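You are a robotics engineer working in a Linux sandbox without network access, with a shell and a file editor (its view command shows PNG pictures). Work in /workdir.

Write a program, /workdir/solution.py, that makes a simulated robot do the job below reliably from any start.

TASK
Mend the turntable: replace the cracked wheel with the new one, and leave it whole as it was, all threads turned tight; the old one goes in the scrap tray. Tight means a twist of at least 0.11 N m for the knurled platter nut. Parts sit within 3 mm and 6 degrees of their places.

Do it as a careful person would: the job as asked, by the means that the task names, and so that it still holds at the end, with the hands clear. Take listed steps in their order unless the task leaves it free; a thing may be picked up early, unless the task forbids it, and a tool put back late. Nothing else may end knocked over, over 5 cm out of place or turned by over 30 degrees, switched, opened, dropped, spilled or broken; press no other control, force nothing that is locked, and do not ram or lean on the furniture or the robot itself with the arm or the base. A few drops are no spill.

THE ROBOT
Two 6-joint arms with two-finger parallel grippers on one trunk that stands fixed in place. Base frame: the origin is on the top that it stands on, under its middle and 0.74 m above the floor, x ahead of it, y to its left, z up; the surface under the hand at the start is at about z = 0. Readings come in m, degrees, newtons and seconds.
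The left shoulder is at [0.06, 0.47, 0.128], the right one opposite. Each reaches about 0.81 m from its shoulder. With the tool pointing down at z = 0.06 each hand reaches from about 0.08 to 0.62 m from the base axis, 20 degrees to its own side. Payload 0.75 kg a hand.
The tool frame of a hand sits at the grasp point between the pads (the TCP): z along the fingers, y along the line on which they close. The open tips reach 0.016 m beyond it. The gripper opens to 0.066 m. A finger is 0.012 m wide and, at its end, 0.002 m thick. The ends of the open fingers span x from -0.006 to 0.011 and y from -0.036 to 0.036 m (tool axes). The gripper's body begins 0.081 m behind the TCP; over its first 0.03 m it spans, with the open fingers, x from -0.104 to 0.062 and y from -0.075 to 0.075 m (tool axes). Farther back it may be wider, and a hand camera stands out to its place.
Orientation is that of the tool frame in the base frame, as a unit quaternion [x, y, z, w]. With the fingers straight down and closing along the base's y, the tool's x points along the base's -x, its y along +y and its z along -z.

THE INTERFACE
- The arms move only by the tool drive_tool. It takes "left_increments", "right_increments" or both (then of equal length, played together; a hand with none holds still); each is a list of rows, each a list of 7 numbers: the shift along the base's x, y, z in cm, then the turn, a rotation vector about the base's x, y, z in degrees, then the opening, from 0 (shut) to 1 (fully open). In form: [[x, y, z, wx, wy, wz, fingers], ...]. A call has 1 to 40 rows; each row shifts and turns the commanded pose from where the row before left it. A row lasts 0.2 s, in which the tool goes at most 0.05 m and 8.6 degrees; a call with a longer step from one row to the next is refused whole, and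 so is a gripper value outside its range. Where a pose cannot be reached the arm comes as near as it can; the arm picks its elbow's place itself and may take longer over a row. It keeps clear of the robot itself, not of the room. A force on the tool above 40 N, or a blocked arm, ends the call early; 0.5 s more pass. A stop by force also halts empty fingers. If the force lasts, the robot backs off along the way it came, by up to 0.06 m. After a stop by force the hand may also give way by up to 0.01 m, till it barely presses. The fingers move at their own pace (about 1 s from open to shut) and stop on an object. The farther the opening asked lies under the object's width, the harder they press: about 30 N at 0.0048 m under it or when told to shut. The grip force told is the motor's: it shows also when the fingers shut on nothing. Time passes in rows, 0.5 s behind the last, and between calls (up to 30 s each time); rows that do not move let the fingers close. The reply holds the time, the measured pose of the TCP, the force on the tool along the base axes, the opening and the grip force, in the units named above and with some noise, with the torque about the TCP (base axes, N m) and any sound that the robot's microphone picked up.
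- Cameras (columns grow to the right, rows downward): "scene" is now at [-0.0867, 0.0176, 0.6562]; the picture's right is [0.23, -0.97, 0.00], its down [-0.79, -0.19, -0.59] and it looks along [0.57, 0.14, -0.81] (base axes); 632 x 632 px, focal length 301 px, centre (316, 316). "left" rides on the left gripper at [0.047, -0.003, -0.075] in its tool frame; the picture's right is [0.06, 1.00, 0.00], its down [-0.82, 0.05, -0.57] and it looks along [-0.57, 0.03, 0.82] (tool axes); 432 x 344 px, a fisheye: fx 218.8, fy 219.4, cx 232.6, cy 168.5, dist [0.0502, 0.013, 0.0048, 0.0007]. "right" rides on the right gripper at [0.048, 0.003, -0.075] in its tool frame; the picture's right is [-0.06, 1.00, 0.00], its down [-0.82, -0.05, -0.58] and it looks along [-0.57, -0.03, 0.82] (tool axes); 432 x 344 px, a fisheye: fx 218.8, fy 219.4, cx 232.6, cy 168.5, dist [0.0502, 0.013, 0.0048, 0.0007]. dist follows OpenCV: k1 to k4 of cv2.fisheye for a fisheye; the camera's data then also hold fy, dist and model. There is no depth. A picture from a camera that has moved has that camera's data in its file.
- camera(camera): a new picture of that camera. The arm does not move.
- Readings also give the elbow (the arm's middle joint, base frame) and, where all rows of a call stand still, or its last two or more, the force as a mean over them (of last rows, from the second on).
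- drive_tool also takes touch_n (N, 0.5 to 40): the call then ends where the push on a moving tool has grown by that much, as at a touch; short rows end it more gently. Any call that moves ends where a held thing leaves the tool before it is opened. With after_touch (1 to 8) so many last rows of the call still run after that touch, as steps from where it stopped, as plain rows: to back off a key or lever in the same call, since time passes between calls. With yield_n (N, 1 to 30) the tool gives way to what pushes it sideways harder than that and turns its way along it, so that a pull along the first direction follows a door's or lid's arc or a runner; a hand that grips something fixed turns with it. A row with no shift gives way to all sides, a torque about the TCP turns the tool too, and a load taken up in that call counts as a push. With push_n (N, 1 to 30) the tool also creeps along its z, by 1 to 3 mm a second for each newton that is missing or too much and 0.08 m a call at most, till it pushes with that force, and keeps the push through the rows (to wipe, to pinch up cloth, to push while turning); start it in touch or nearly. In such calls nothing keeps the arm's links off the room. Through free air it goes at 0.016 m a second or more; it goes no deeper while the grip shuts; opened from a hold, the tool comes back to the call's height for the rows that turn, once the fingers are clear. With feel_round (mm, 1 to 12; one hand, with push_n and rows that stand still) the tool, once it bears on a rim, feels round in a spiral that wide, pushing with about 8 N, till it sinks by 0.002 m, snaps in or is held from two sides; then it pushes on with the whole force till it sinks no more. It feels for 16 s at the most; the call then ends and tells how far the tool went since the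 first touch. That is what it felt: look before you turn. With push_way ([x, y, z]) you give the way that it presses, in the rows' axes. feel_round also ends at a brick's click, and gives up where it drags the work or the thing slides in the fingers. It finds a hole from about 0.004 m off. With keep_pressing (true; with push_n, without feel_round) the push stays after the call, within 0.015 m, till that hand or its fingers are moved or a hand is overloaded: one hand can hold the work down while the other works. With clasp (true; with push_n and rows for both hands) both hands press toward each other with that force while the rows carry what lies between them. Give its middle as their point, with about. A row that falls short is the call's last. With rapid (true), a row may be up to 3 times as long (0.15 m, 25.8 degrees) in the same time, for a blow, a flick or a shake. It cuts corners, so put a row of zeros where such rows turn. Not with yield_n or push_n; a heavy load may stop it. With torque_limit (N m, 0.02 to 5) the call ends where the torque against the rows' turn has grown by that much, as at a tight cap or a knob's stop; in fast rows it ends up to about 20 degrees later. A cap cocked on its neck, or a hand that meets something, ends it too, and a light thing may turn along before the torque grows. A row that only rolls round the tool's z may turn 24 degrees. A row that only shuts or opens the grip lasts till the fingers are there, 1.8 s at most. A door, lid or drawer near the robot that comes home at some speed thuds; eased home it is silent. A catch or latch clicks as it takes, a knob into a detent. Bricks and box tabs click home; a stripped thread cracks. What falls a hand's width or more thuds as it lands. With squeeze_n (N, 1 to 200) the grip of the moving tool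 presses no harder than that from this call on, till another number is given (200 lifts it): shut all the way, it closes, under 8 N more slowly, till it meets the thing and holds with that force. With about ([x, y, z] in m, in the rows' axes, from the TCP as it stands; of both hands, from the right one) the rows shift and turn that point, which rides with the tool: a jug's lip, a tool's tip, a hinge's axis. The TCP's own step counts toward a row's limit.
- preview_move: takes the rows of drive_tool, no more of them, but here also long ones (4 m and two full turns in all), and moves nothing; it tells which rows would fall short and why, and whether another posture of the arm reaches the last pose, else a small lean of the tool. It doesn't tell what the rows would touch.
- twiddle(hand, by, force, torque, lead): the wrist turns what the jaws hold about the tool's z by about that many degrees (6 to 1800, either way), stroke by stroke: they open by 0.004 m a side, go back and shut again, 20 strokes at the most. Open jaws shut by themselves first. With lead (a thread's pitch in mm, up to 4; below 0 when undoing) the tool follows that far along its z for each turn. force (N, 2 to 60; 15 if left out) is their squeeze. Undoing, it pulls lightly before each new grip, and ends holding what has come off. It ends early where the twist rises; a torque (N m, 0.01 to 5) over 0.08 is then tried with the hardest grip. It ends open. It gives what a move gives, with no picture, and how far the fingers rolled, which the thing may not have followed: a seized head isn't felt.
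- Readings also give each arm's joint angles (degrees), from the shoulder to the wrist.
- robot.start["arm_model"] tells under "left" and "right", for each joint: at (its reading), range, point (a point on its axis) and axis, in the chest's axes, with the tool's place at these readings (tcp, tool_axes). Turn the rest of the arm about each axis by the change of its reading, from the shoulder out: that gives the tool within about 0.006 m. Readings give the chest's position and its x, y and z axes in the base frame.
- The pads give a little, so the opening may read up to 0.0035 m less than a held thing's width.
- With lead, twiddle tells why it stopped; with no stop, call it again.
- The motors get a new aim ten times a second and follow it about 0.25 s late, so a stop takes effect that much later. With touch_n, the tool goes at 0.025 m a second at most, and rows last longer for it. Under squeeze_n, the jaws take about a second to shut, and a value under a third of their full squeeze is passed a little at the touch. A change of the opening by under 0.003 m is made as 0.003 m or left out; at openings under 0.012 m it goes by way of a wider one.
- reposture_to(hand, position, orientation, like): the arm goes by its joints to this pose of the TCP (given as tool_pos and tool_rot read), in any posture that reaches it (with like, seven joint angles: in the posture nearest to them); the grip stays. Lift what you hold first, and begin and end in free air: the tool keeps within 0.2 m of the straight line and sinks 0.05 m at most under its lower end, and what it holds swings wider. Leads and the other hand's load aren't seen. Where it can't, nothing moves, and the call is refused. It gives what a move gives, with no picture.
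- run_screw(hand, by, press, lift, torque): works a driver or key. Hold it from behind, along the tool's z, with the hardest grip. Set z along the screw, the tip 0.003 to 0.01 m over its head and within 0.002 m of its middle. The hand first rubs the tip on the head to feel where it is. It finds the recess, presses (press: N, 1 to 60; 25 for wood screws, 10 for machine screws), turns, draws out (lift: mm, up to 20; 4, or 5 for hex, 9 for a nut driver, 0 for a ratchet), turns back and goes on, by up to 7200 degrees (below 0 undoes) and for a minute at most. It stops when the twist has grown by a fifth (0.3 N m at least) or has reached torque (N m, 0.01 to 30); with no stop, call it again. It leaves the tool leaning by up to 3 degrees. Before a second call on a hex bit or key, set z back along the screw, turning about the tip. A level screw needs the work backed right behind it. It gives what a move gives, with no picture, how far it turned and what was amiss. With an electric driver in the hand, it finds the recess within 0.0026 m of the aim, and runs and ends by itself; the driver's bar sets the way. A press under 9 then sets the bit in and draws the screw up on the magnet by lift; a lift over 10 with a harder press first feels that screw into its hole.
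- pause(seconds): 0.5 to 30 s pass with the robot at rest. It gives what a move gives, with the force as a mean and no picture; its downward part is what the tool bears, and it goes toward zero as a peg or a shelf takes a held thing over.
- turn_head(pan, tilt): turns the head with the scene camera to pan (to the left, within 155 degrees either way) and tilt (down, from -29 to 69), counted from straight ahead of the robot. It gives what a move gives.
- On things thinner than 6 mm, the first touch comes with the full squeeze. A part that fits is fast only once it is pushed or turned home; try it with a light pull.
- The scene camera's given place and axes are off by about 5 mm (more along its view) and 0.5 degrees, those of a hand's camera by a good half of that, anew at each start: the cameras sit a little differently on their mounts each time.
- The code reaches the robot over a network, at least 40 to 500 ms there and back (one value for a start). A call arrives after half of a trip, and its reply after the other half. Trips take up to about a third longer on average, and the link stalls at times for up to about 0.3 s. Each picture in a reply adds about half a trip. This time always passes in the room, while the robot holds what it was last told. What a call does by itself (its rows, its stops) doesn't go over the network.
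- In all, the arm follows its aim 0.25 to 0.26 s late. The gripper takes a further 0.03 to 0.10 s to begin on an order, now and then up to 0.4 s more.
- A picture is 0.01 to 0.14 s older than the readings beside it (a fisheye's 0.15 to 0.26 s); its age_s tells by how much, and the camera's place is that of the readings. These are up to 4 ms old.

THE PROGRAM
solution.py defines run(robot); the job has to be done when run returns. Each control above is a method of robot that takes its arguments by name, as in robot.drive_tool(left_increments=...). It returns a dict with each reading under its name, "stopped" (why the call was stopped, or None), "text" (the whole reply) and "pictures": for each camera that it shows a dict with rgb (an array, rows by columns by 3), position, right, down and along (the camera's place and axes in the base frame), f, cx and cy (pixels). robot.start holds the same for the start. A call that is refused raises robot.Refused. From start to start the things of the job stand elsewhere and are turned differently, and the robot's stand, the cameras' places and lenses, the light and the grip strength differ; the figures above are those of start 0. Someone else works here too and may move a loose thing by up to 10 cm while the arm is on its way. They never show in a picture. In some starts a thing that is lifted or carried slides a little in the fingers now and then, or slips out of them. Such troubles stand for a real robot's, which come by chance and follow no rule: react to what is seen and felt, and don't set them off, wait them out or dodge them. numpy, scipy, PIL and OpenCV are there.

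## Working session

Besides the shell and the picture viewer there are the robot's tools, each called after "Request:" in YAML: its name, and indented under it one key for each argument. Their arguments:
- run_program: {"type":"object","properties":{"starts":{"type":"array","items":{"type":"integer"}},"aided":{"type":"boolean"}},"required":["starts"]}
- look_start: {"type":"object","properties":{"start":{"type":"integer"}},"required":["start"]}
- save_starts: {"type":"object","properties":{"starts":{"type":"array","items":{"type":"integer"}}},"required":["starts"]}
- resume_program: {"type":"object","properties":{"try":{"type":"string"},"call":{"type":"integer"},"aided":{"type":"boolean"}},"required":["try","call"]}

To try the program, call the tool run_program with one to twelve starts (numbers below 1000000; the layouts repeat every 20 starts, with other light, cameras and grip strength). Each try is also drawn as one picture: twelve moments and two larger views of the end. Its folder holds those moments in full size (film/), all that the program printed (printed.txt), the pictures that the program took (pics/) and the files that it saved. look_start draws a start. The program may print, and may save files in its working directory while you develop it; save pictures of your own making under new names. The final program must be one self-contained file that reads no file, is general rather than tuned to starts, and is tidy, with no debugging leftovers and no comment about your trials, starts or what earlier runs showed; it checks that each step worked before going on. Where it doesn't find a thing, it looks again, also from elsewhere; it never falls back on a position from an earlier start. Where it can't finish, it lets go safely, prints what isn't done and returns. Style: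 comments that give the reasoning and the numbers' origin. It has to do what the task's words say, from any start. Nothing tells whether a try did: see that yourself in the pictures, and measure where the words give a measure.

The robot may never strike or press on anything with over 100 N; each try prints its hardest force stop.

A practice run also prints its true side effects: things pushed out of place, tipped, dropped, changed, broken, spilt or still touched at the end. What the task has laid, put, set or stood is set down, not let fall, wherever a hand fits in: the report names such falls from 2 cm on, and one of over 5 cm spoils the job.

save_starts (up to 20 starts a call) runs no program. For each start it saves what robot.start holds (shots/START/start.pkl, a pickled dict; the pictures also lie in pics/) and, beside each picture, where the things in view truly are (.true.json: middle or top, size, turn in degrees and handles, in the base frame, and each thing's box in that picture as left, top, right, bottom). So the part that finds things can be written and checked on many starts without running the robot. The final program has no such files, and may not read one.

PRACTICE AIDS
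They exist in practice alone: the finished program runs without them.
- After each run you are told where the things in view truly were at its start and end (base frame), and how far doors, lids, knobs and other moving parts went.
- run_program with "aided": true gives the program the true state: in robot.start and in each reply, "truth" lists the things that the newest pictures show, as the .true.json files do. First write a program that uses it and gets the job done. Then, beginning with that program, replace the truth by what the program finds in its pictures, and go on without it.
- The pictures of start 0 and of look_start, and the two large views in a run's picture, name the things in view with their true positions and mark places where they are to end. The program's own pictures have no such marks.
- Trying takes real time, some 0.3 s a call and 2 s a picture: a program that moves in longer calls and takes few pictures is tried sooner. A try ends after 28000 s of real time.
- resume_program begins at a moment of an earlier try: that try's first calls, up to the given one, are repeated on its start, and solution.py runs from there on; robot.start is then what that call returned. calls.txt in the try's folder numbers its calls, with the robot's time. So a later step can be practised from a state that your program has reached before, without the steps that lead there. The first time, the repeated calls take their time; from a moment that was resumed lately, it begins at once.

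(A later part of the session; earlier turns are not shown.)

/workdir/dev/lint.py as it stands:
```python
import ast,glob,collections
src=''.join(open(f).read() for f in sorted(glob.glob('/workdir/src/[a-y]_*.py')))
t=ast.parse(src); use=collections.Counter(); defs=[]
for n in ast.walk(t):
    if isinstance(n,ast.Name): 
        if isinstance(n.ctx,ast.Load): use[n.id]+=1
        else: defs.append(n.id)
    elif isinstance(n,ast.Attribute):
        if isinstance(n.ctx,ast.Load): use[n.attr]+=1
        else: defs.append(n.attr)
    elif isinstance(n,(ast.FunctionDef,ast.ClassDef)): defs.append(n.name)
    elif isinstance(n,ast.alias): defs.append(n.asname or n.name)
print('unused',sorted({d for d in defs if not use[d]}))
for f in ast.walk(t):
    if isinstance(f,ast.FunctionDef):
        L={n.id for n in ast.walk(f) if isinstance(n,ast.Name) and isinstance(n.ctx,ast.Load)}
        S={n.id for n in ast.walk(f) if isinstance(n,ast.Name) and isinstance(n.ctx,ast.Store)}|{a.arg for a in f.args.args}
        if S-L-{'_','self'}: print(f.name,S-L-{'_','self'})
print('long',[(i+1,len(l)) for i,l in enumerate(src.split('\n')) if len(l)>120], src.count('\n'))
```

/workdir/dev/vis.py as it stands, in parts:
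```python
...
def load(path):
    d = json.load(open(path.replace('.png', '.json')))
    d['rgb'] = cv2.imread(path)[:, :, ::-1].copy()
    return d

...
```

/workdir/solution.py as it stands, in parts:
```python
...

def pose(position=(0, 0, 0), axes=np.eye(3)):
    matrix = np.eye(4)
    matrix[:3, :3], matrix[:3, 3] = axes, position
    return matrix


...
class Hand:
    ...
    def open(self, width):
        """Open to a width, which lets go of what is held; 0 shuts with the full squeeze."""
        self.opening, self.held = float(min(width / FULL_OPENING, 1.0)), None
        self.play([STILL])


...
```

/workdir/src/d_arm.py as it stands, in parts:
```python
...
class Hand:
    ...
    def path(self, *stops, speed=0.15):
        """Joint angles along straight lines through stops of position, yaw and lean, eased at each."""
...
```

```bash
cd /workdir && wc -l solution.py && python3 dev/lint.py 2>&1 | tail -5; ls runs | tail -15; grep -n -i -E "trial|debug|earlier run|start [0-9]|truth|aided|open\(|pickle|\.json|imwrite|savez|TODO" solution.py | head -30
```

```text
1754 solution.py
unused ['_', '__init__', 'run']
deck_outlines {'eye'}
tray_outlines {'eye'}
long [] 1754
033_start5514
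033_start5615
033_start5919
034_start8000
034_start8101
034_start8203
034_start8304
034_start8406
034_start8507
034_start8609
034_start8710
034_start8812
034_start8915
034_start9017
034_start9118
744:            self.open(width)
960:    def open(self, width):
1169:        hand.open(FULL_OPENING)
1335:        hand.open(part.width + ROOM)
1363:        hand.open(0)
1424:        hand.open(part.width + ROOM)
1513:            hand.open(NUT.width + 0.010)
1546:        right.open(0)
1636:        hand.open(0)
1697:            hand.open(NUT.width + 0.010)
1720:                hand.open(hand.width + ROOM)
```

View /workdir/runs/034_start8609/film.png

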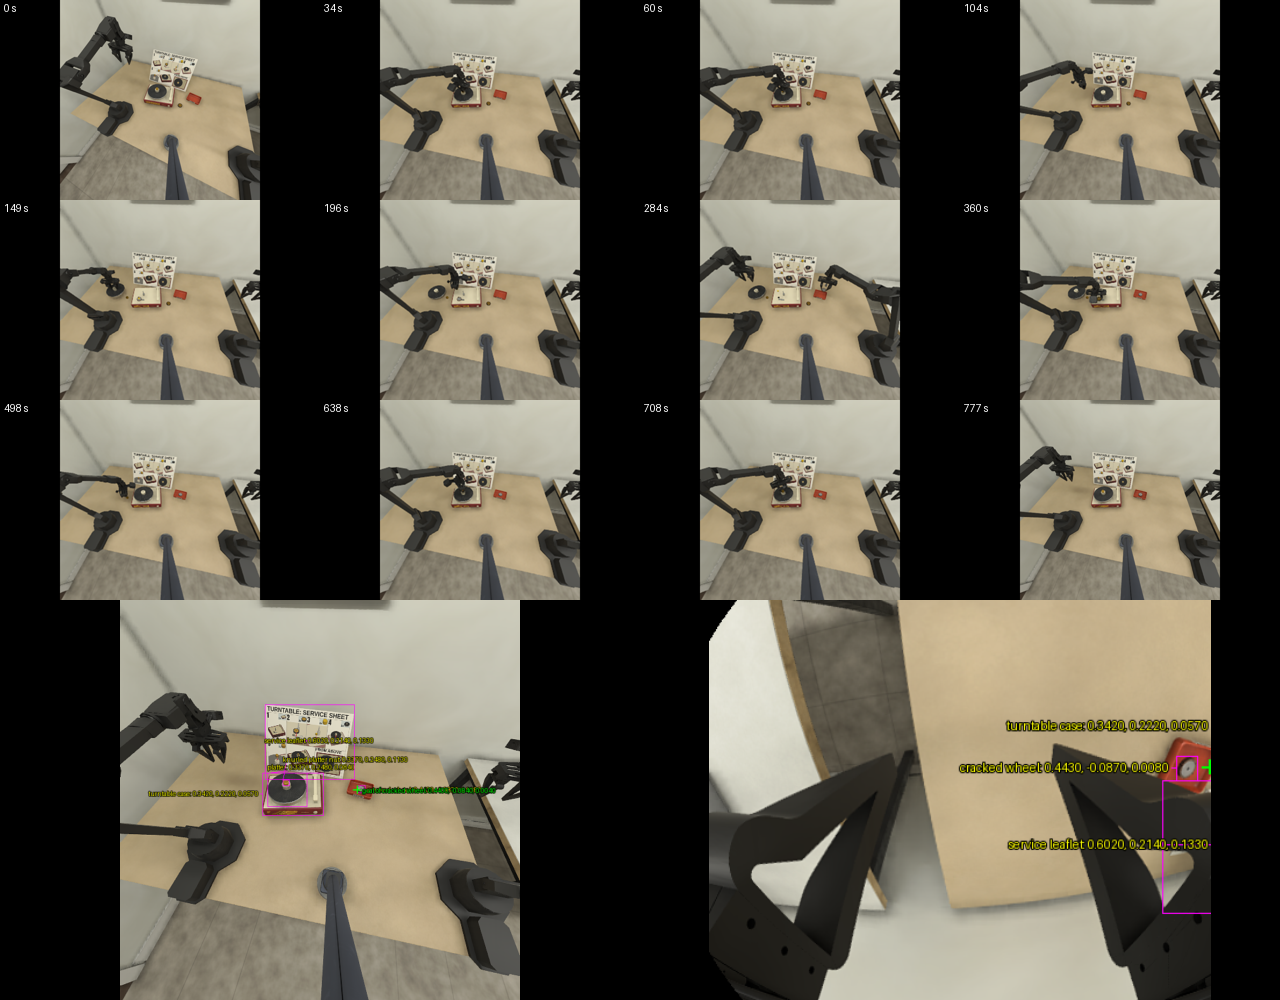

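Request:
run_program:
  starts: [9202,9305,9408,9511,9613,9714,9816,9919,10001,10112]

```text
start 9202: the program ran to its end; ended at 775 s after 534 calls; force stops 0; side effects: none; picture: runs/035_start9202/film.png
truly, at the start (base frame, m): turntable case middle [0.258, 0.226, 0.057], turned -87.0 degrees; new wheel middle [0.194, -0.049, 0.004], turned 106.0 degrees; platter middle [0.257, 0.252, 0.084], turned -87.0 degrees; knurled platter nut middle [0.257, 0.252, 0.113], turned -87.0 degrees; scrap tray top [0.359, -0.007, 0.004], turned 55.0 degrees; service leaflet middle [0.579, 0.154, 0.133], turned -83.0 degrees
truly, at the end (base frame, m): turntable case middle [0.258, 0.226, 0.057], turned -87.0 degrees; platter middle [0.256, 0.252, 0.084], turned -92.0 degrees; knurled platter nut middle [0.256, 0.252, 0.113], turned -41.0 degrees; cracked wheel middle [0.357, -0.009, 0.008], turned -136.0 degrees; scrap tray top [0.359, -0.007, 0.004], turned 55.0 degrees; service leaflet middle [0.579, 0.154, 0.133], turned -83.0 degrees
The nut is tight; the wrist read 0.23 N m.
The turntable is mended, and the cracked wheel lies in the tray.

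start 9305: the program ran to its end; ended at 992 s after 558 calls; force stops 0; side effects: none; picture: runs/035_start9305/film.png
truly, at the start (base frame, m): turntable case middle [0.26, 0.121, 0.057], turned -85.0 degrees; new wheel middle [0.261, -0.193, 0.004], turned -26.0 degrees; platter middle [0.257, 0.147, 0.084], turned -85.0 degrees; knurled platter nut middle [0.257, 0.147, 0.113], turned -85.0 degrees; scrap tray top [0.431, -0.101, 0.004], turned -90.0 degrees; scrap tray middle [0.431, -0.101, 0.011], turned -90.0 degrees; service leaflet middle [0.651, 0.155, 0.133], turned -82.0 degrees
truly, at the end (base frame, m): turntable case middle [0.259, 0.122, 0.057], turned -85.0 degrees; platter middle [0.256, 0.149, 0.084], turned -80.0 degrees; knurled platter nut middle [0.257, 0.148, 0.113], turned -3.0 degrees; cracked wheel middle [0.428, -0.103, 0.008], turned -86.0 degrees; scrap tray top [0.432, -0.1, 0.004], turned -91.0 degrees
The nut is tight; the wrist read 0.22 N m.
The turntable is mended, and the cracked wheel lies in the tray.

start 9408: the program ran to its end; ended at 839 s after 591 calls; force stops 0; side effects: none; picture: runs/035_start9408/film.png
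truly, at the start (base frame, m): turntable case middle [0.27, 0.054, 0.057], turned -142.0 degrees; new wheel middle [0.263, -0.293, 0.004], turned -149.0 degrees; platter middle [0.291, 0.07, 0.084], turned -142.0 degrees; knurled platter nut middle [0.291, 0.07, 0.113], turned -142.0 degrees; scrap tray top [0.378, -0.281, 0.004], turned -71.0 degrees; scrap tray middle [0.378, -0.281, 0.011], turned -71.0 degrees; service leaflet middle [0.591, 0.052, 0.133], turned -92.0 degrees
truly, at the end (base frame, m): turntable case middle [0.27, 0.054, 0.057], turned -142.0 degrees; platter middle [0.29, 0.07, 0.084], turned -141.0 degrees; knurled platter nut middle [0.291, 0.07, 0.113], turned -101.0 degrees; cracked wheel middle [0.376, -0.277, 0.008], turned -85.0 degrees; scrap tray top [0.378, -0.281, 0.004], turned -71.0 degrees; scrap tray middle [0.378, -0.281, 0.011], turned -71.0 degrees
The nut is tight; the wrist read 0.21 N m.
The turntable is mended, and the cracked wheel lies in the tray.

start 9511: the program ran to its end; ended at 736 s after 533 calls; force stops 0; side effects: none; picture: runs/035_start9511/film.png
truly, at the start (base frame, m): turntable case middle [0.386, 0.093, 0.057], turned -87.0 degrees; new wheel middle [0.33, -0.13, 0.004], turned 149.0 degrees; platter middle [0.385, 0.119, 0.084], turned -87.0 degrees; knurled platter nut middle [0.385, 0.119, 0.113], turned -87.0 degrees; scrap tray top [0.184, -0.067, 0.004], turned 0.0 degrees; scrap tray middle [0.184, -0.067, 0.011], turned 0.0 degrees; service leaflet middle [0.645, -0.043, 0.133], turned -87.0 degrees
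truly, at the end (base frame, m): turntable case middle [0.386, 0.094, 0.057], turned -87.0 degrees; platter middle [0.384, 0.12, 0.084], turned -92.0 degrees; knurled platter nut middle [0.384, 0.119, 0.113], turned -38.0 degrees; cracked wheel middle [0.184, -0.067, 0.008], turned 0.0 degrees; scrap tray top [0.184, -0.067, 0.004], turned 0.0 degrees
The nut is tight; the wrist read 0.22 N m.
The turntable is mended, and the cracked wheel lies in the tray.

start 9613: the program ran to its end; ended at 866 s after 608 calls; force stops 0; side effects: none; picture: runs/035_start9613/film.png
truly, at the start (base frame, m): turntable case middle [0.281, 0.156, 0.057], turned -157.0 degrees; new wheel middle [0.306, -0.066, 0.004], turned 123.0 degrees; platter middle [0.305, 0.166, 0.084], turned -157.0 degrees; knurled platter nut middle [0.305, 0.166, 0.113], turned -157.0 degrees; scrap tray top [0.339, -0.203, 0.004], turned -120.0 degrees; scrap tray middle [0.339, -0.203, 0.011], turned -120.0 degrees; service leaflet middle [0.596, 0.044, 0.133], turned -99.0 degrees
truly, at the end (base frame, m): 
Trouble in scrap_wheel: the cracked wheel has slipped out of the fingers
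Trouble in scrap_wheel: the cracked wheel is not where it was
The nut is tight; the wrist read 0.21 N m.
The turntable is mended, and the cracked wheel lies in the tray.

start 9714: the program ran to its end; ended at 936 s after 660 calls; force stops 0; side effects: none; picture: runs/035_start9714/film.png
truly, at the start (base frame, m): turntable case middle [0.219, 0.142, 0.057], turned -103.0 degrees; new wheel middle [0.287, -0.155, 0.004], turned -105.0 degrees; platter middle [0.225, 0.167, 0.084], turned -103.0 degrees; knurled platter nut middle [0.225, 0.167, 0.113], turned -103.0 degrees; scrap tray top [0.417, -0.111, 0.004], turned -70.0 degrees; scrap tray middle [0.417, -0.111, 0.011], turned -70.0 degrees; service leaflet middle [0.644, 0.123, 0.133], turned -88.0 degrees
truly, at the end (base frame, m): turntable case middle [0.218, 0.143, 0.057], turned -103.0 degrees; platter middle [0.224, 0.169, 0.084], turned -107.0 degrees; knurled platter nut middle [0.224, 0.168, 0.113], turned -47.0 degrees; cracked wheel middle [0.415, -0.112, 0.008], turned 109.0 degrees; scrap tray top [0.417, -0.111, 0.004], turned -70.0 degrees; scrap tray middle [0.417, -0.111, 0.011], turned -70.0 degrees
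Trouble in start_nut: the nut has slipped out of the fingers
The nut is tight; the wrist read 0.20 N m.
The turntable is mended, and the cracked wheel lies in the tray.

start 9816: the program ran to its end; ended at 827 s after 581 calls; force stops 0; side effects: none; picture: runs/035_start9816/film.png
truly, at the start (base frame, m): turntable case middle [0.18, 0.015, 0.057], turned -95.0 degrees; new wheel middle [0.123, -0.186, 0.004], turned 3.0 degrees; platter middle [0.182, 0.041, 0.084], turned -95.0 degrees; knurled platter nut middle [0.182, 0.041, 0.113], turned -95.0 degrees; scrap tray top [0.301, -0.26, 0.004], turned 111.0 degrees; service leaflet middle [0.45, 0.112, 0.133], turned -103.0 degrees; scrap tray middle [0.301, -0.26, 0.011], turned 111.0 degrees
truly, at the end (base frame, m): turntable case middle [0.18, 0.015, 0.057], turned -95.0 degrees; platter middle [0.182, 0.04, 0.084], turned -89.0 degrees; knurled platter nut middle [0.182, 0.041, 0.113], turned -1.0 degrees; cracked wheel middle [0.296, -0.252, 0.008], turned 111.0 degrees; scrap tray top [0.298, -0.252, 0.004], turned 110.0 degrees; scrap tray middle [0.298, -0.252, 0.011], turned 110.0 degrees; service leaflet middle [0.45, 0.112, 0.133], turned -103.0 degrees
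The nut is tight; the wrist read 0.22 N m.
The turntable is mended, and the cracked wheel lies in the tray.

start 9919: the program ran to its end; ended at 792 s after 583 calls; force stops 0; side effects: none; picture: runs/035_start9919/film.png
truly, at the start (base frame, m): turntable case middle [0.295, 0.174, 0.057], turned -65.0 degrees; new wheel middle [0.231, -0.171, 0.004], turned -114.0 degrees; platter middle [0.284, 0.198, 0.084], turned -65.0 degrees; knurled platter nut middle [0.284, 0.198, 0.113], turned -65.0 degrees; scrap tray top [0.349, -0.095, 0.004], turned -143.0 degrees; scrap tray middle [0.349, -0.095, 0.011], turned -143.0 degrees
truly, at the end (base frame, m): turntable case middle [0.296, 0.175, 0.057], turned -65.0 degrees; platter middle [0.285, 0.198, 0.084], turned -66.0 degrees; knurled platter nut middle [0.285, 0.199, 0.113], turned 4.0 degrees; cracked wheel middle [0.349, -0.093, 0.008], turned 45.0 degrees; scrap tray top [0.35, -0.093, 0.004], turned -143.0 degrees
The nut is tight; the wrist read 0.20 N m.
The turntable is mended, and the cracked wheel lies in the tray.

start 10001: the program ran to its end; ended at 833 s after 595 calls; force stops 0; side effects: none; picture: runs/035_start10001/film.png
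truly, at the start (base frame, m): turntable case middle [0.215, 0.178, 0.057], turned -61.0 degrees; new wheel middle [0.151, -0.075, 0.004], turned 104.0 degrees; platter middle [0.203, 0.201, 0.084], turned -61.0 degrees; knurled platter nut middle [0.203, 0.201, 0.113], turned -61.0 degrees; scrap tray top [0.275, -0.165, 0.004], turned 114.0 degrees; scrap tray middle [0.275, -0.165, 0.011], turned 114.0 degrees; service leaflet middle [0.503, 0.102, 0.133], turned -92.0 degrees
truly, at the end (base frame, m): turntable case middle [0.214, 0.178, 0.057], turned -60.0 degrees; platter middle [0.201, 0.201, 0.084], turned -60.0 degrees; knurled platter nut middle [0.201, 0.2, 0.113], turned -12.0 degrees; cracked wheel middle [0.273, -0.163, 0.008], turned 86.0 degrees; scrap tray top [0.276, -0.164, 0.004], turned 114.0 degrees; scrap tray middle [0.276, -0.164, 0.011], turned 114.0 degrees; service leaflet middle [0.503, 0.102, 0.133], turned -92.0 degrees
The nut is tight; the wrist read 0.21 N m.
The turntable is mended, and the cracked wheel lies in the tray.

start 10112: the program ran to its end; ended at 900 s after 526 calls; force stops 0; side effects: none; picture: runs/035_start10112/film.png
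truly, at the start (base frame, m): turntable case middle [0.274, 0.234, 0.057], turned -123.0 degrees; new wheel middle [0.145, -0.079, 0.004], turned 171.0 degrees; platter middle [0.288, 0.256, 0.084], turned -123.0 degrees; knurled platter nut middle [0.288, 0.256, 0.113], turned -123.0 degrees; scrap tray top [0.27, -0.024, 0.004], turned -11.0 degrees; service leaflet middle [0.587, 0.222, 0.133], turned -94.0 degrees
truly, at the end (base frame, m): turntable case middle [0.274, 0.234, 0.057], turned -123.0 degrees; platter middle [0.288, 0.256, 0.084], turned -120.0 degrees; knurled platter nut middle [0.288, 0.256, 0.113], turned -79.0 degrees; cracked wheel middle [0.269, -0.024, 0.008], turned -26.0 degrees; scrap tray top [0.27, -0.024, 0.004], turned -11.0 degrees; service leaflet middle [0.587, 0.222, 0.133], turned -94.0 degrees
The nut is tight; the wrist read 0.23 N m.
The turntable is mended, and the cracked wheel lies in the tray.
```

View /workdir/runs/035_start9613/film.png

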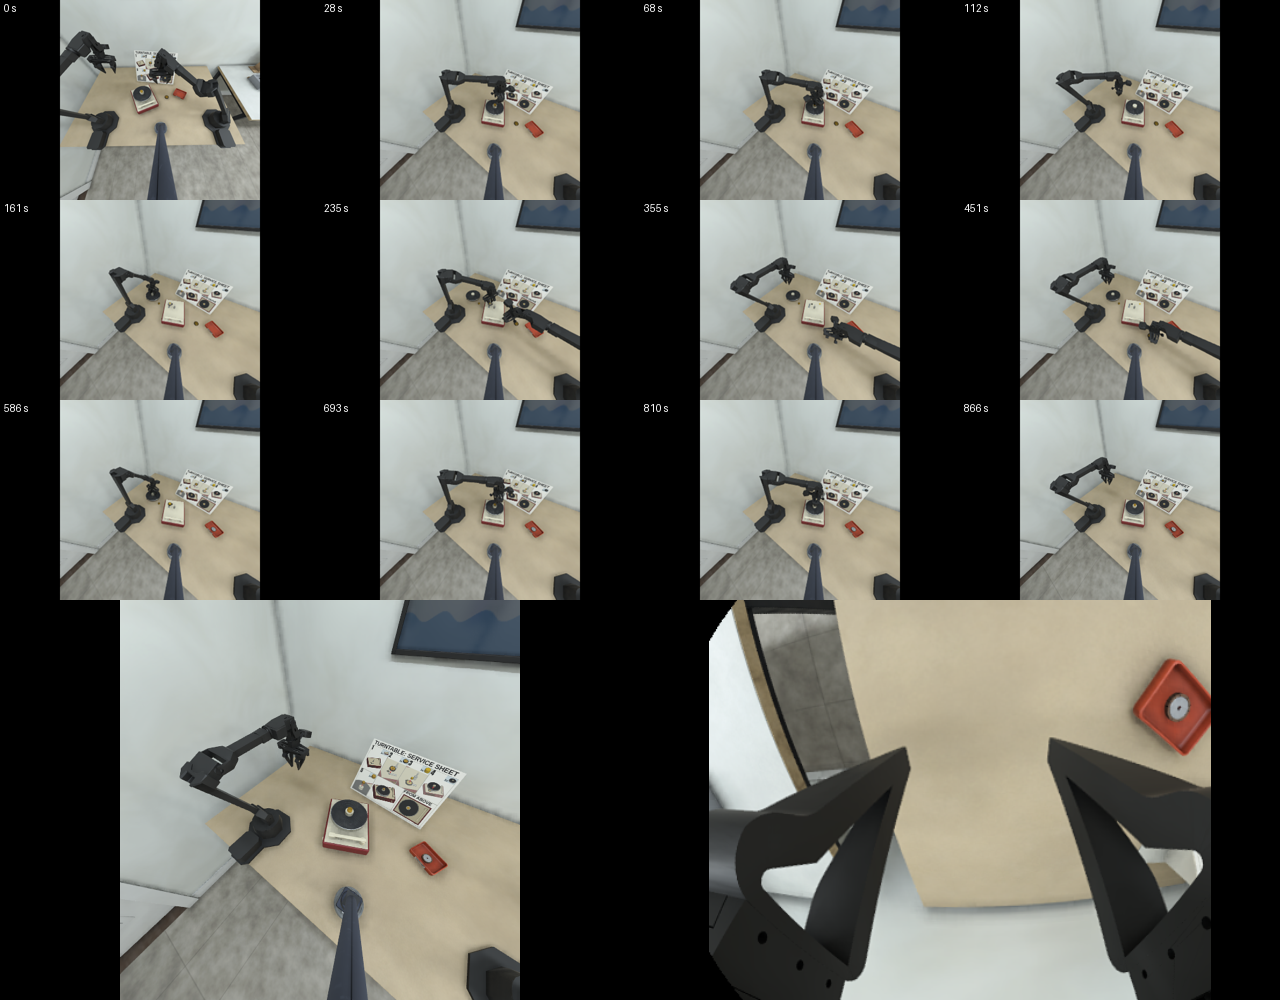

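```bash
cd /workdir && ls runs/035_start9613 runs/035_start9613/film; cat runs/035_start9613/printed.txt; ls runs/035_start9613/pics | tail -12; tail -25 runs/035_start9613/calls.txt | cut -c1-220
```

```text
runs/035_start9613:
calls.txt
film
film.png
pics
printed.txt
solution.py

runs/035_start9613/film:
00_0s.png
01_28s.png
02_68s.png
03_112s.png
04_161s.png
05_235s.png
06_355s.png
07_451s.png
08_586s.png
09_693s.png
10_810s.png
11_866s.png
Trouble in scrap_wheel: the cracked wheel has slipped out of the fingers
Trouble in scrap_wheel: the cracked wheel is not where it was
The nut is tight; the wrist read 0.21 N m.
The turntable is mended, and the cracked wheel lies in the tray.
447_left.json
447_left.png
450_left.json
450_left.png
453_left.json
453_left.png
472_left.json
472_left.png
474_left.json
474_left.png
658_scene.json
658_scene.png
584 839.6 s drive_tool
585 840.4 s drive_tool
586 841.2 s drive_tool
587 842.1 s drive_tool
588 842.9 s drive_tool
589 843.8 s drive_tool
590 844.5 s drive_tool
591 845.3 s drive_tool
592 846.1 s drive_tool
593 846.9 s drive_tool
594 847.7 s drive_tool
595 848.5 s drive_tool
596 849.3 s drive_tool
597 850.1 s drive_tool
598 851.0 s drive_tool
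599 851.7 s drive_tool
600 852.5 s drive_tool
601 853.3 s drive_tool
602 854.1 s drive_tool
603 855.3 s drive_tool
604 856.4 s drive_tool
605 858.2 s drive_tool
606 859.0 s reposture_to
607 865.6 s drive_tool
608 865.7 s camera
```

```bash
cd /workdir && ls runs/035_start9613/pics | grep png | tr '\n' ' '; python3 - <<'E'
import glob,cv2,numpy as np,os
fs=sorted(glob.glob('runs/035_start9613/pics/*.png'))
print(len(fs))
sel=[f for f in fs if 'scene' not in f]
ims=[]
for f in sel:
    n=int(os.path.basename(f)[:3])
    if n<170: continue
    im=cv2.imread(f); im=cv2.resize(im,(288,229))
    cv2.putText(im,os.path.basename(f)[:-4],(4,14),0,0.5,(0,255,255),1)
    ims.append(im)
print(len(ims))
while len(ims)%6: ims.append(np.zeros_like(ims[0]))
rows=[np.hstack(ims[i:i+6]) for i in range(0,len(ims),6)]
cv2.imwrite('/tmp/sheet9613.png',np.vstack(rows))
E
```

```text
000_left.png 000_right.png 000_scene.png 005_scene.png 007_scene.png 010_left.png 013_left.png 015_left.png 018_right.png 020_right.png 023_right.png 026_left.png 030_left.png 034_left.png 078_left.png 083_left.png 100_left.png 102_left.png 107_left.png 112_left.png 131_left.png 134_left.png 154_right.png 161_left.png 164_left.png 187_left.png 191_left.png 208_left.png 210_left.png 215_left.png 226_scene.png 227_scene.png 231_right.png 236_right.png 245_scene.png 246_scene.png 251_right.png 255_right.png 258_right.png 267_right.png 270_right.png 273_right.png 286_right.png 290_right.png 292_right.png 299_right.png 303_right.png 322_left.png 326_left.png 329_left.png 333_left.png 337_left.png 339_left.png 358_left.png 361_left.png 366_left.png 370_left.png 372_left.png 390_left.png 393_left.png 397_left.png 400_left.png 407_left.png 411_left.png 413_left.png 435_left.png 438_left.png 442_left.png 447_left.png 450_left.png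 453_left.png 472_left.png 474_left.png 658_scene.png 74
44
```

View /tmp/sheet9613.png

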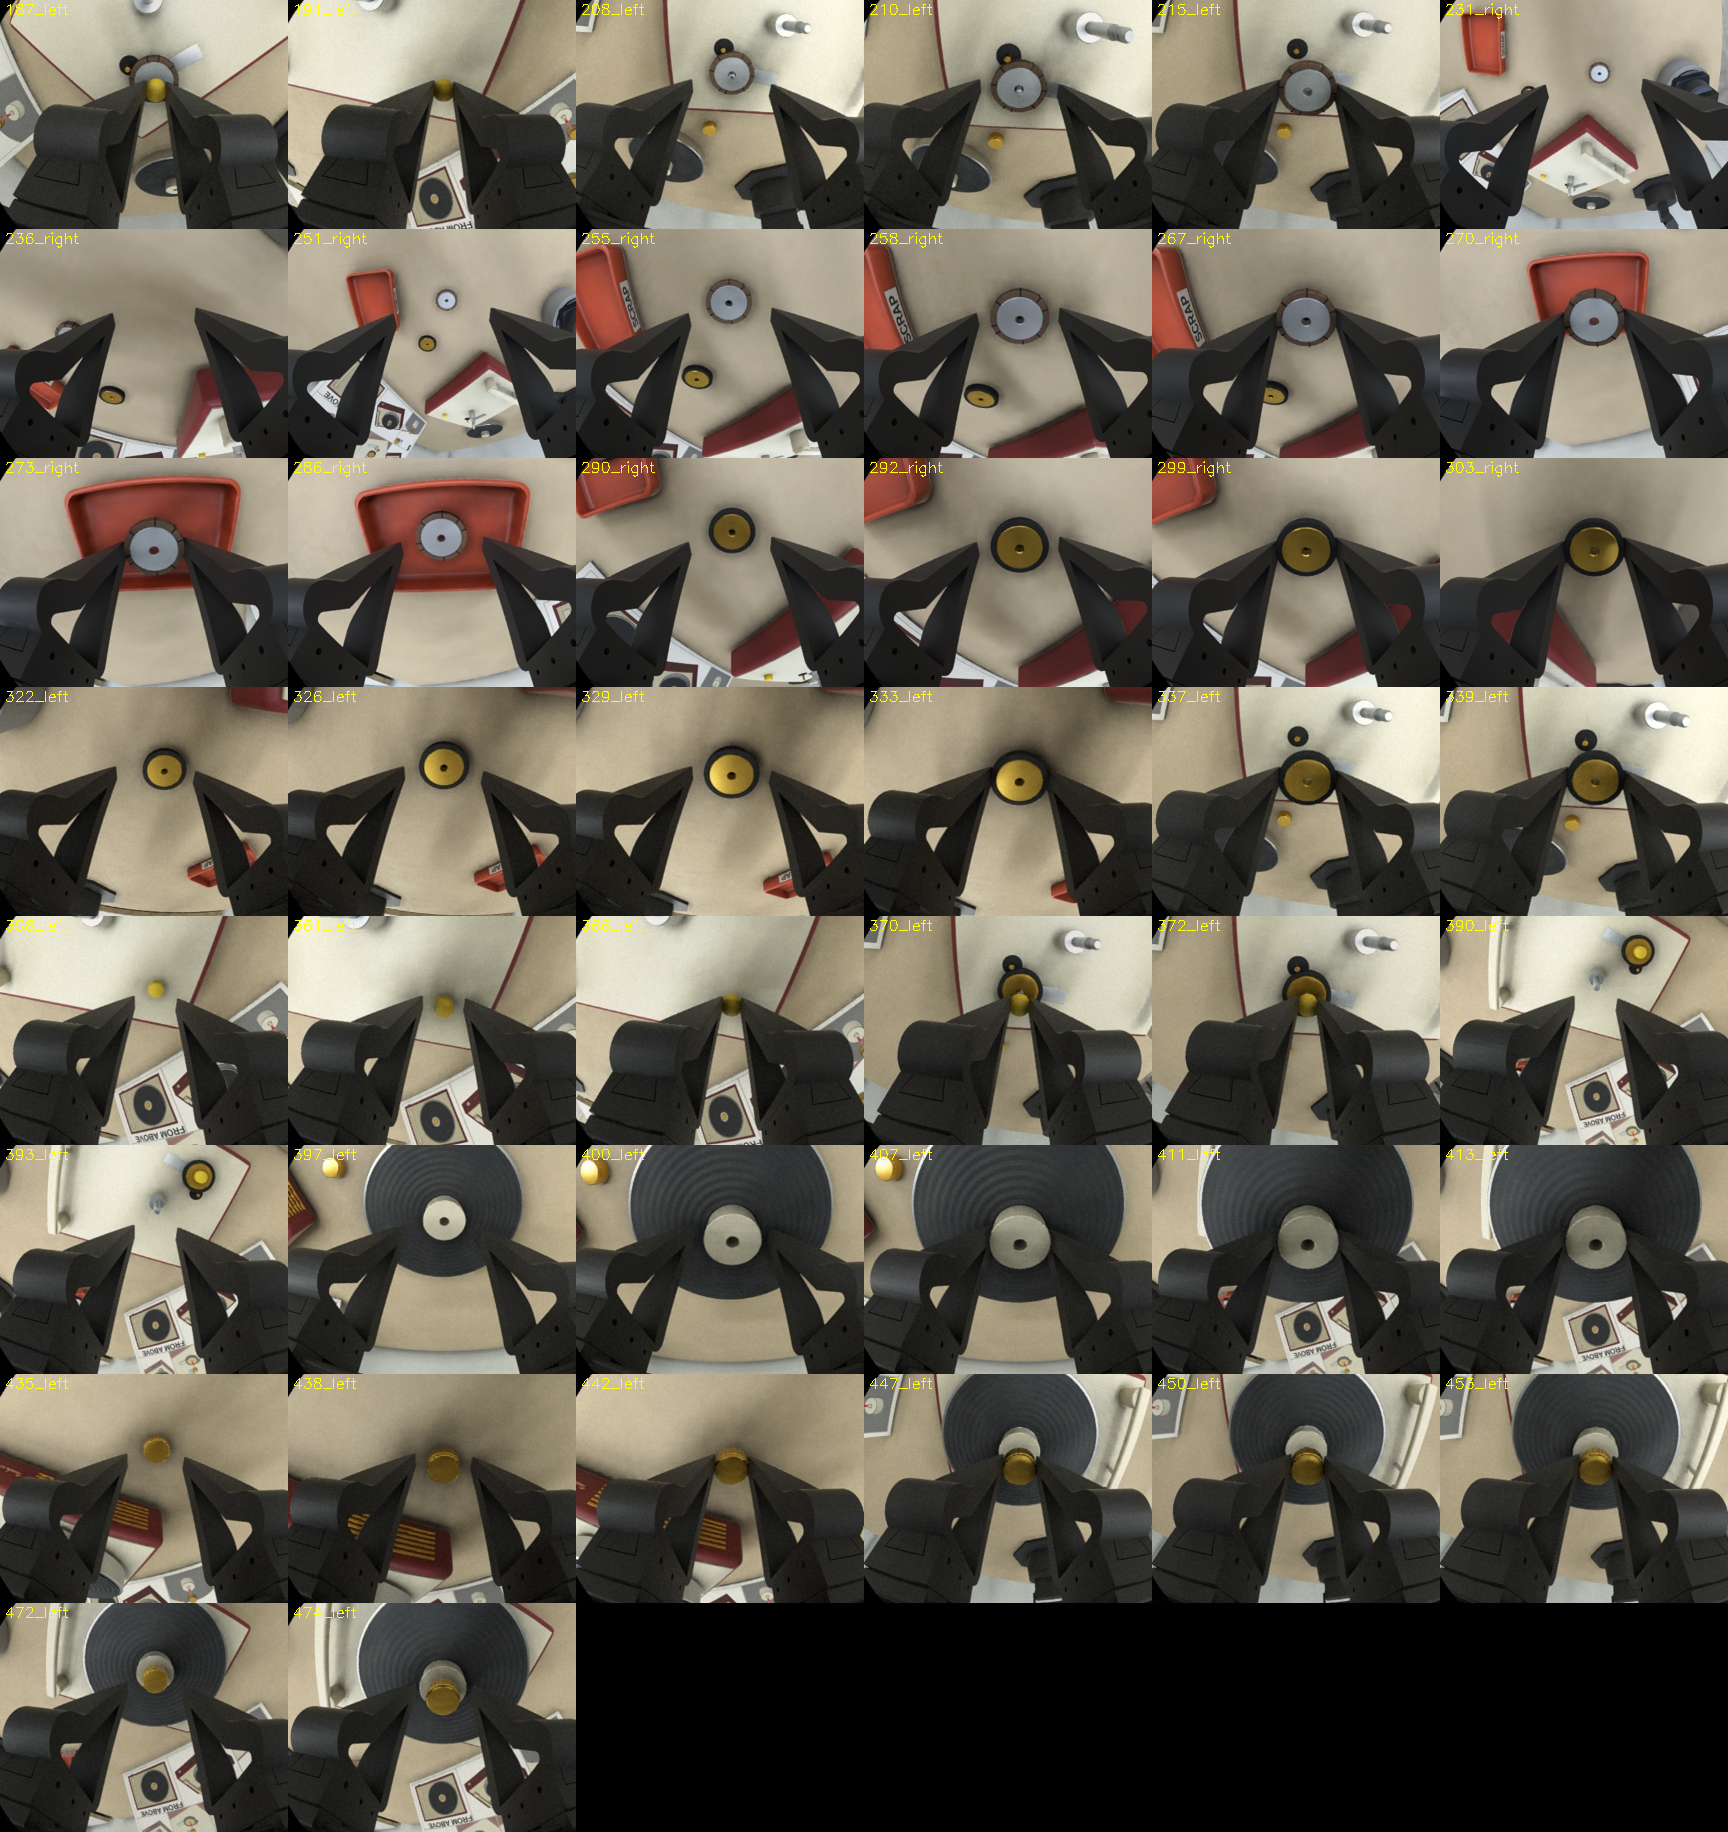

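```bash
cd /workdir && python3 - <<'E'
import glob,cv2,numpy as np,os,json,filecmp
ims=[]
for d in sorted(glob.glob('runs/034_*')+glob.glob('runs/035_*')):
    assert filecmp.cmp(d+'/solution.py','solution.py',False),d
    fs=sorted(glob.glob(d+'/pics/*_left.png'),key=lambda f:int(os.path.basename(f).split('_')[0]))
    # last picture in which the cream deck fills much of the view and the platter's mat does not
    pick=None
    for f in fs[::-1]:
        im=cv2.imread(f); c=im[10:150,110:350].astype(float)
        g=c.mean(2); sat=(c.max(2)-c.min(2))/np.maximum(c.max(2),1)
        if ((g>140)&(sat<0.2)).mean()>0.55 and (g<80).mean()<0.12:
            pick=f;break
    im=cv2.imread(pick)[0:260]
    im=cv2.resize(im,(360,217))
    cv2.putText(im,d.split('start')[1]+' '+os.path.basename(pick)[:-9],(4,210),0,0.6,(0,255,255),2)
    ims.append(im)
while len(ims)%5: ims.append(np.zeros_like(ims[0]))
cv2.imwrite('/tmp/under.png',np.vstack([np.hstack(ims[i:i+5]) for i in range(0,len(ims),5)]))
E
grep -H Trouble runs/03[45]_*/printed.txt; grep -h "wrist read" runs/03[45]_*/printed.txt | sort | uniq -c
```

```text
runs/034_start8609/printed.txt:Trouble in start_nut: the nut has slipped out of the fingers
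runs/035_start9613/printed.txt:Trouble in scrap_wheel: the cracked wheel has slipped out of the fingers
runs/035_start9613/printed.txt:Trouble in scrap_wheel: the cracked wheel is not where it was
runs/035_start9714/printed.txt:Trouble in start_nut: the nut has slipped out of the fingers
      3 The nut is tight; the wrist read 0.20 N m.
     10 The nut is tight; the wrist read 0.21 N m.
      6 The nut is tight; the wrist read 0.22 N m.
      2 The nut is tight; the wrist read 0.23 N m.
      1 The nut is tight; the wrist read 0.26 N m.[ WARN:0@1.324] global loadsave.cpp:275 findDecoder imread_(''): can't open/read file: check file path/integrity
Traceback (most recent call last):
  File "<stdin>", line 13, in <module>
TypeError: 'NoneType' object is not subscriptable
```

View /tmp/under.png

```text
The path /tmp/under.png does not exist. Please provide a valid path.
```

```bash
cd /workdir && python3 - <<'E'
import glob,cv2,numpy as np,os,json,filecmp
ims=[]
for d in sorted(glob.glob('runs/034_*')+glob.glob('runs/035_*')):
    assert filecmp.cmp(d+'/solution.py','solution.py',False),d
    fs=sorted(glob.glob(d+'/pics/*_left.png'),key=lambda f:int(os.path.basename(f).split('_')[0]))
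    pos=lambda f:np.array(json.load(open(f[:-3]+'json'))['position'])
    end=pos(fs[-1]); pick=fs[-1]
    for f in fs[::-1]:
        g=cv2.imread(f)[10:120,130:330].astype(float).mean(2)
        if np.hypot(*(pos(f)-end)[:2])<0.035 and (g<0.5*np.percentile(g,95)).mean()<0.15:
            pick=f;break
    im=cv2.resize(cv2.imread(pick)[0:260],(360,217))
    cv2.putText(im,d.split('start')[1]+' '+os.path.basename(pick)[:-9],(4,210),0,0.6,(0,255,255),2)
    ims.append(im)
while len(ims)%5: ims.append(np.zeros_like(ims[0]))
cv2.imwrite('/tmp/under.png',np.vstack([np.hstack(ims[i:i+5]) for i in range(0,len(ims),5)]))
E
```

```text
(no output)
```

View /tmp/under.png

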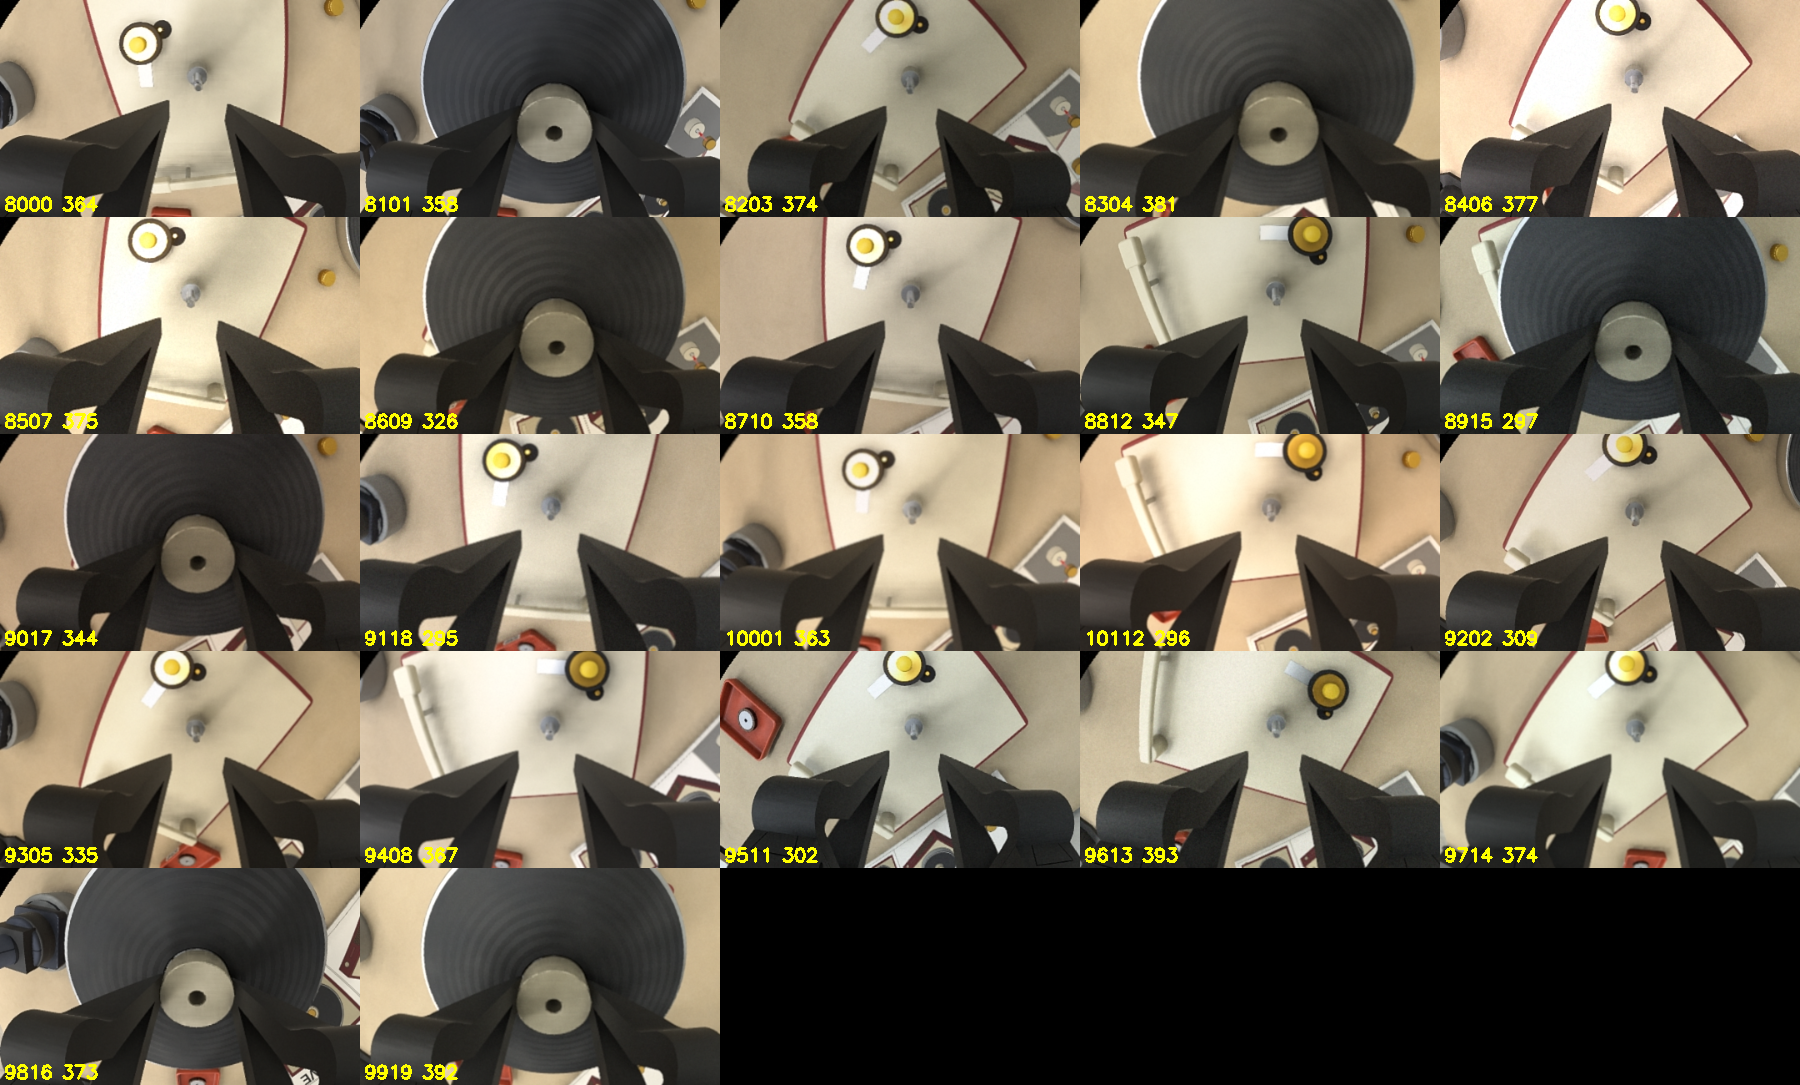

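```bash
cd /workdir && python3 - <<'E'
import glob,cv2,numpy as np,os,json
ims=[]
for s in (8101,8304,8609,8915,9017,9816,9919):
    d=glob.glob(f'runs/03[45]_start{s}')[0]
    fs=sorted(glob.glob(d+'/pics/*_left.png'),key=lambda f:int(os.path.basename(f).split('_')[0]))
    pos=lambda f:np.array(json.load(open(f[:-3]+'json'))['position'])
    end=pos(fs[-1])
    for f in fs[::-1]:
        g=cv2.imread(f).astype(float).mean(2)
        if np.hypot(*(pos(f)-end)[:2])<0.035 and np.median(g[10:120,130:330])>100:
            break
    im=cv2.imread(f)[0:260].copy()
    cv2.putText(im,f'{s} '+os.path.basename(f)[:-9],(4,250),0,0.6,(0,255,255),2)
    ims.append(im)
ims.append(np.zeros_like(ims[0]))
cv2.imwrite('/tmp/under2.png',np.vstack([np.hstack(ims[i:i+4]) for i in (0,4)]))
E
```

```text
(no output)
```

View /tmp/under2.png

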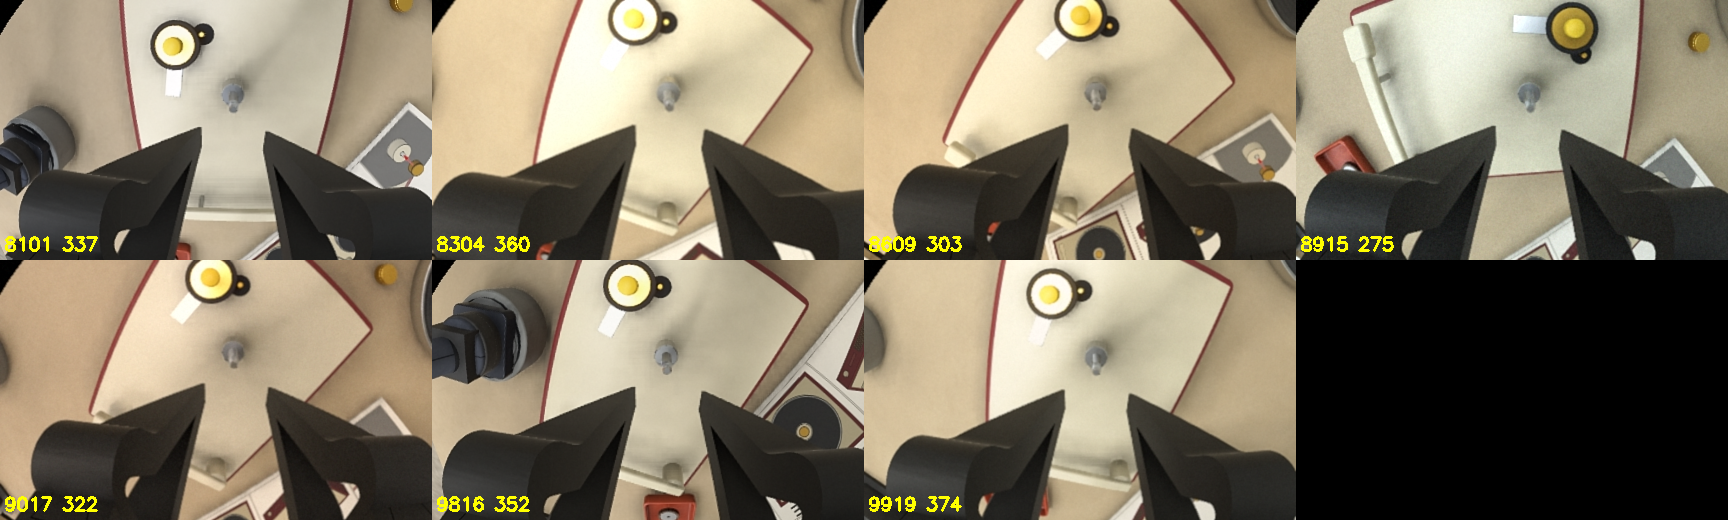

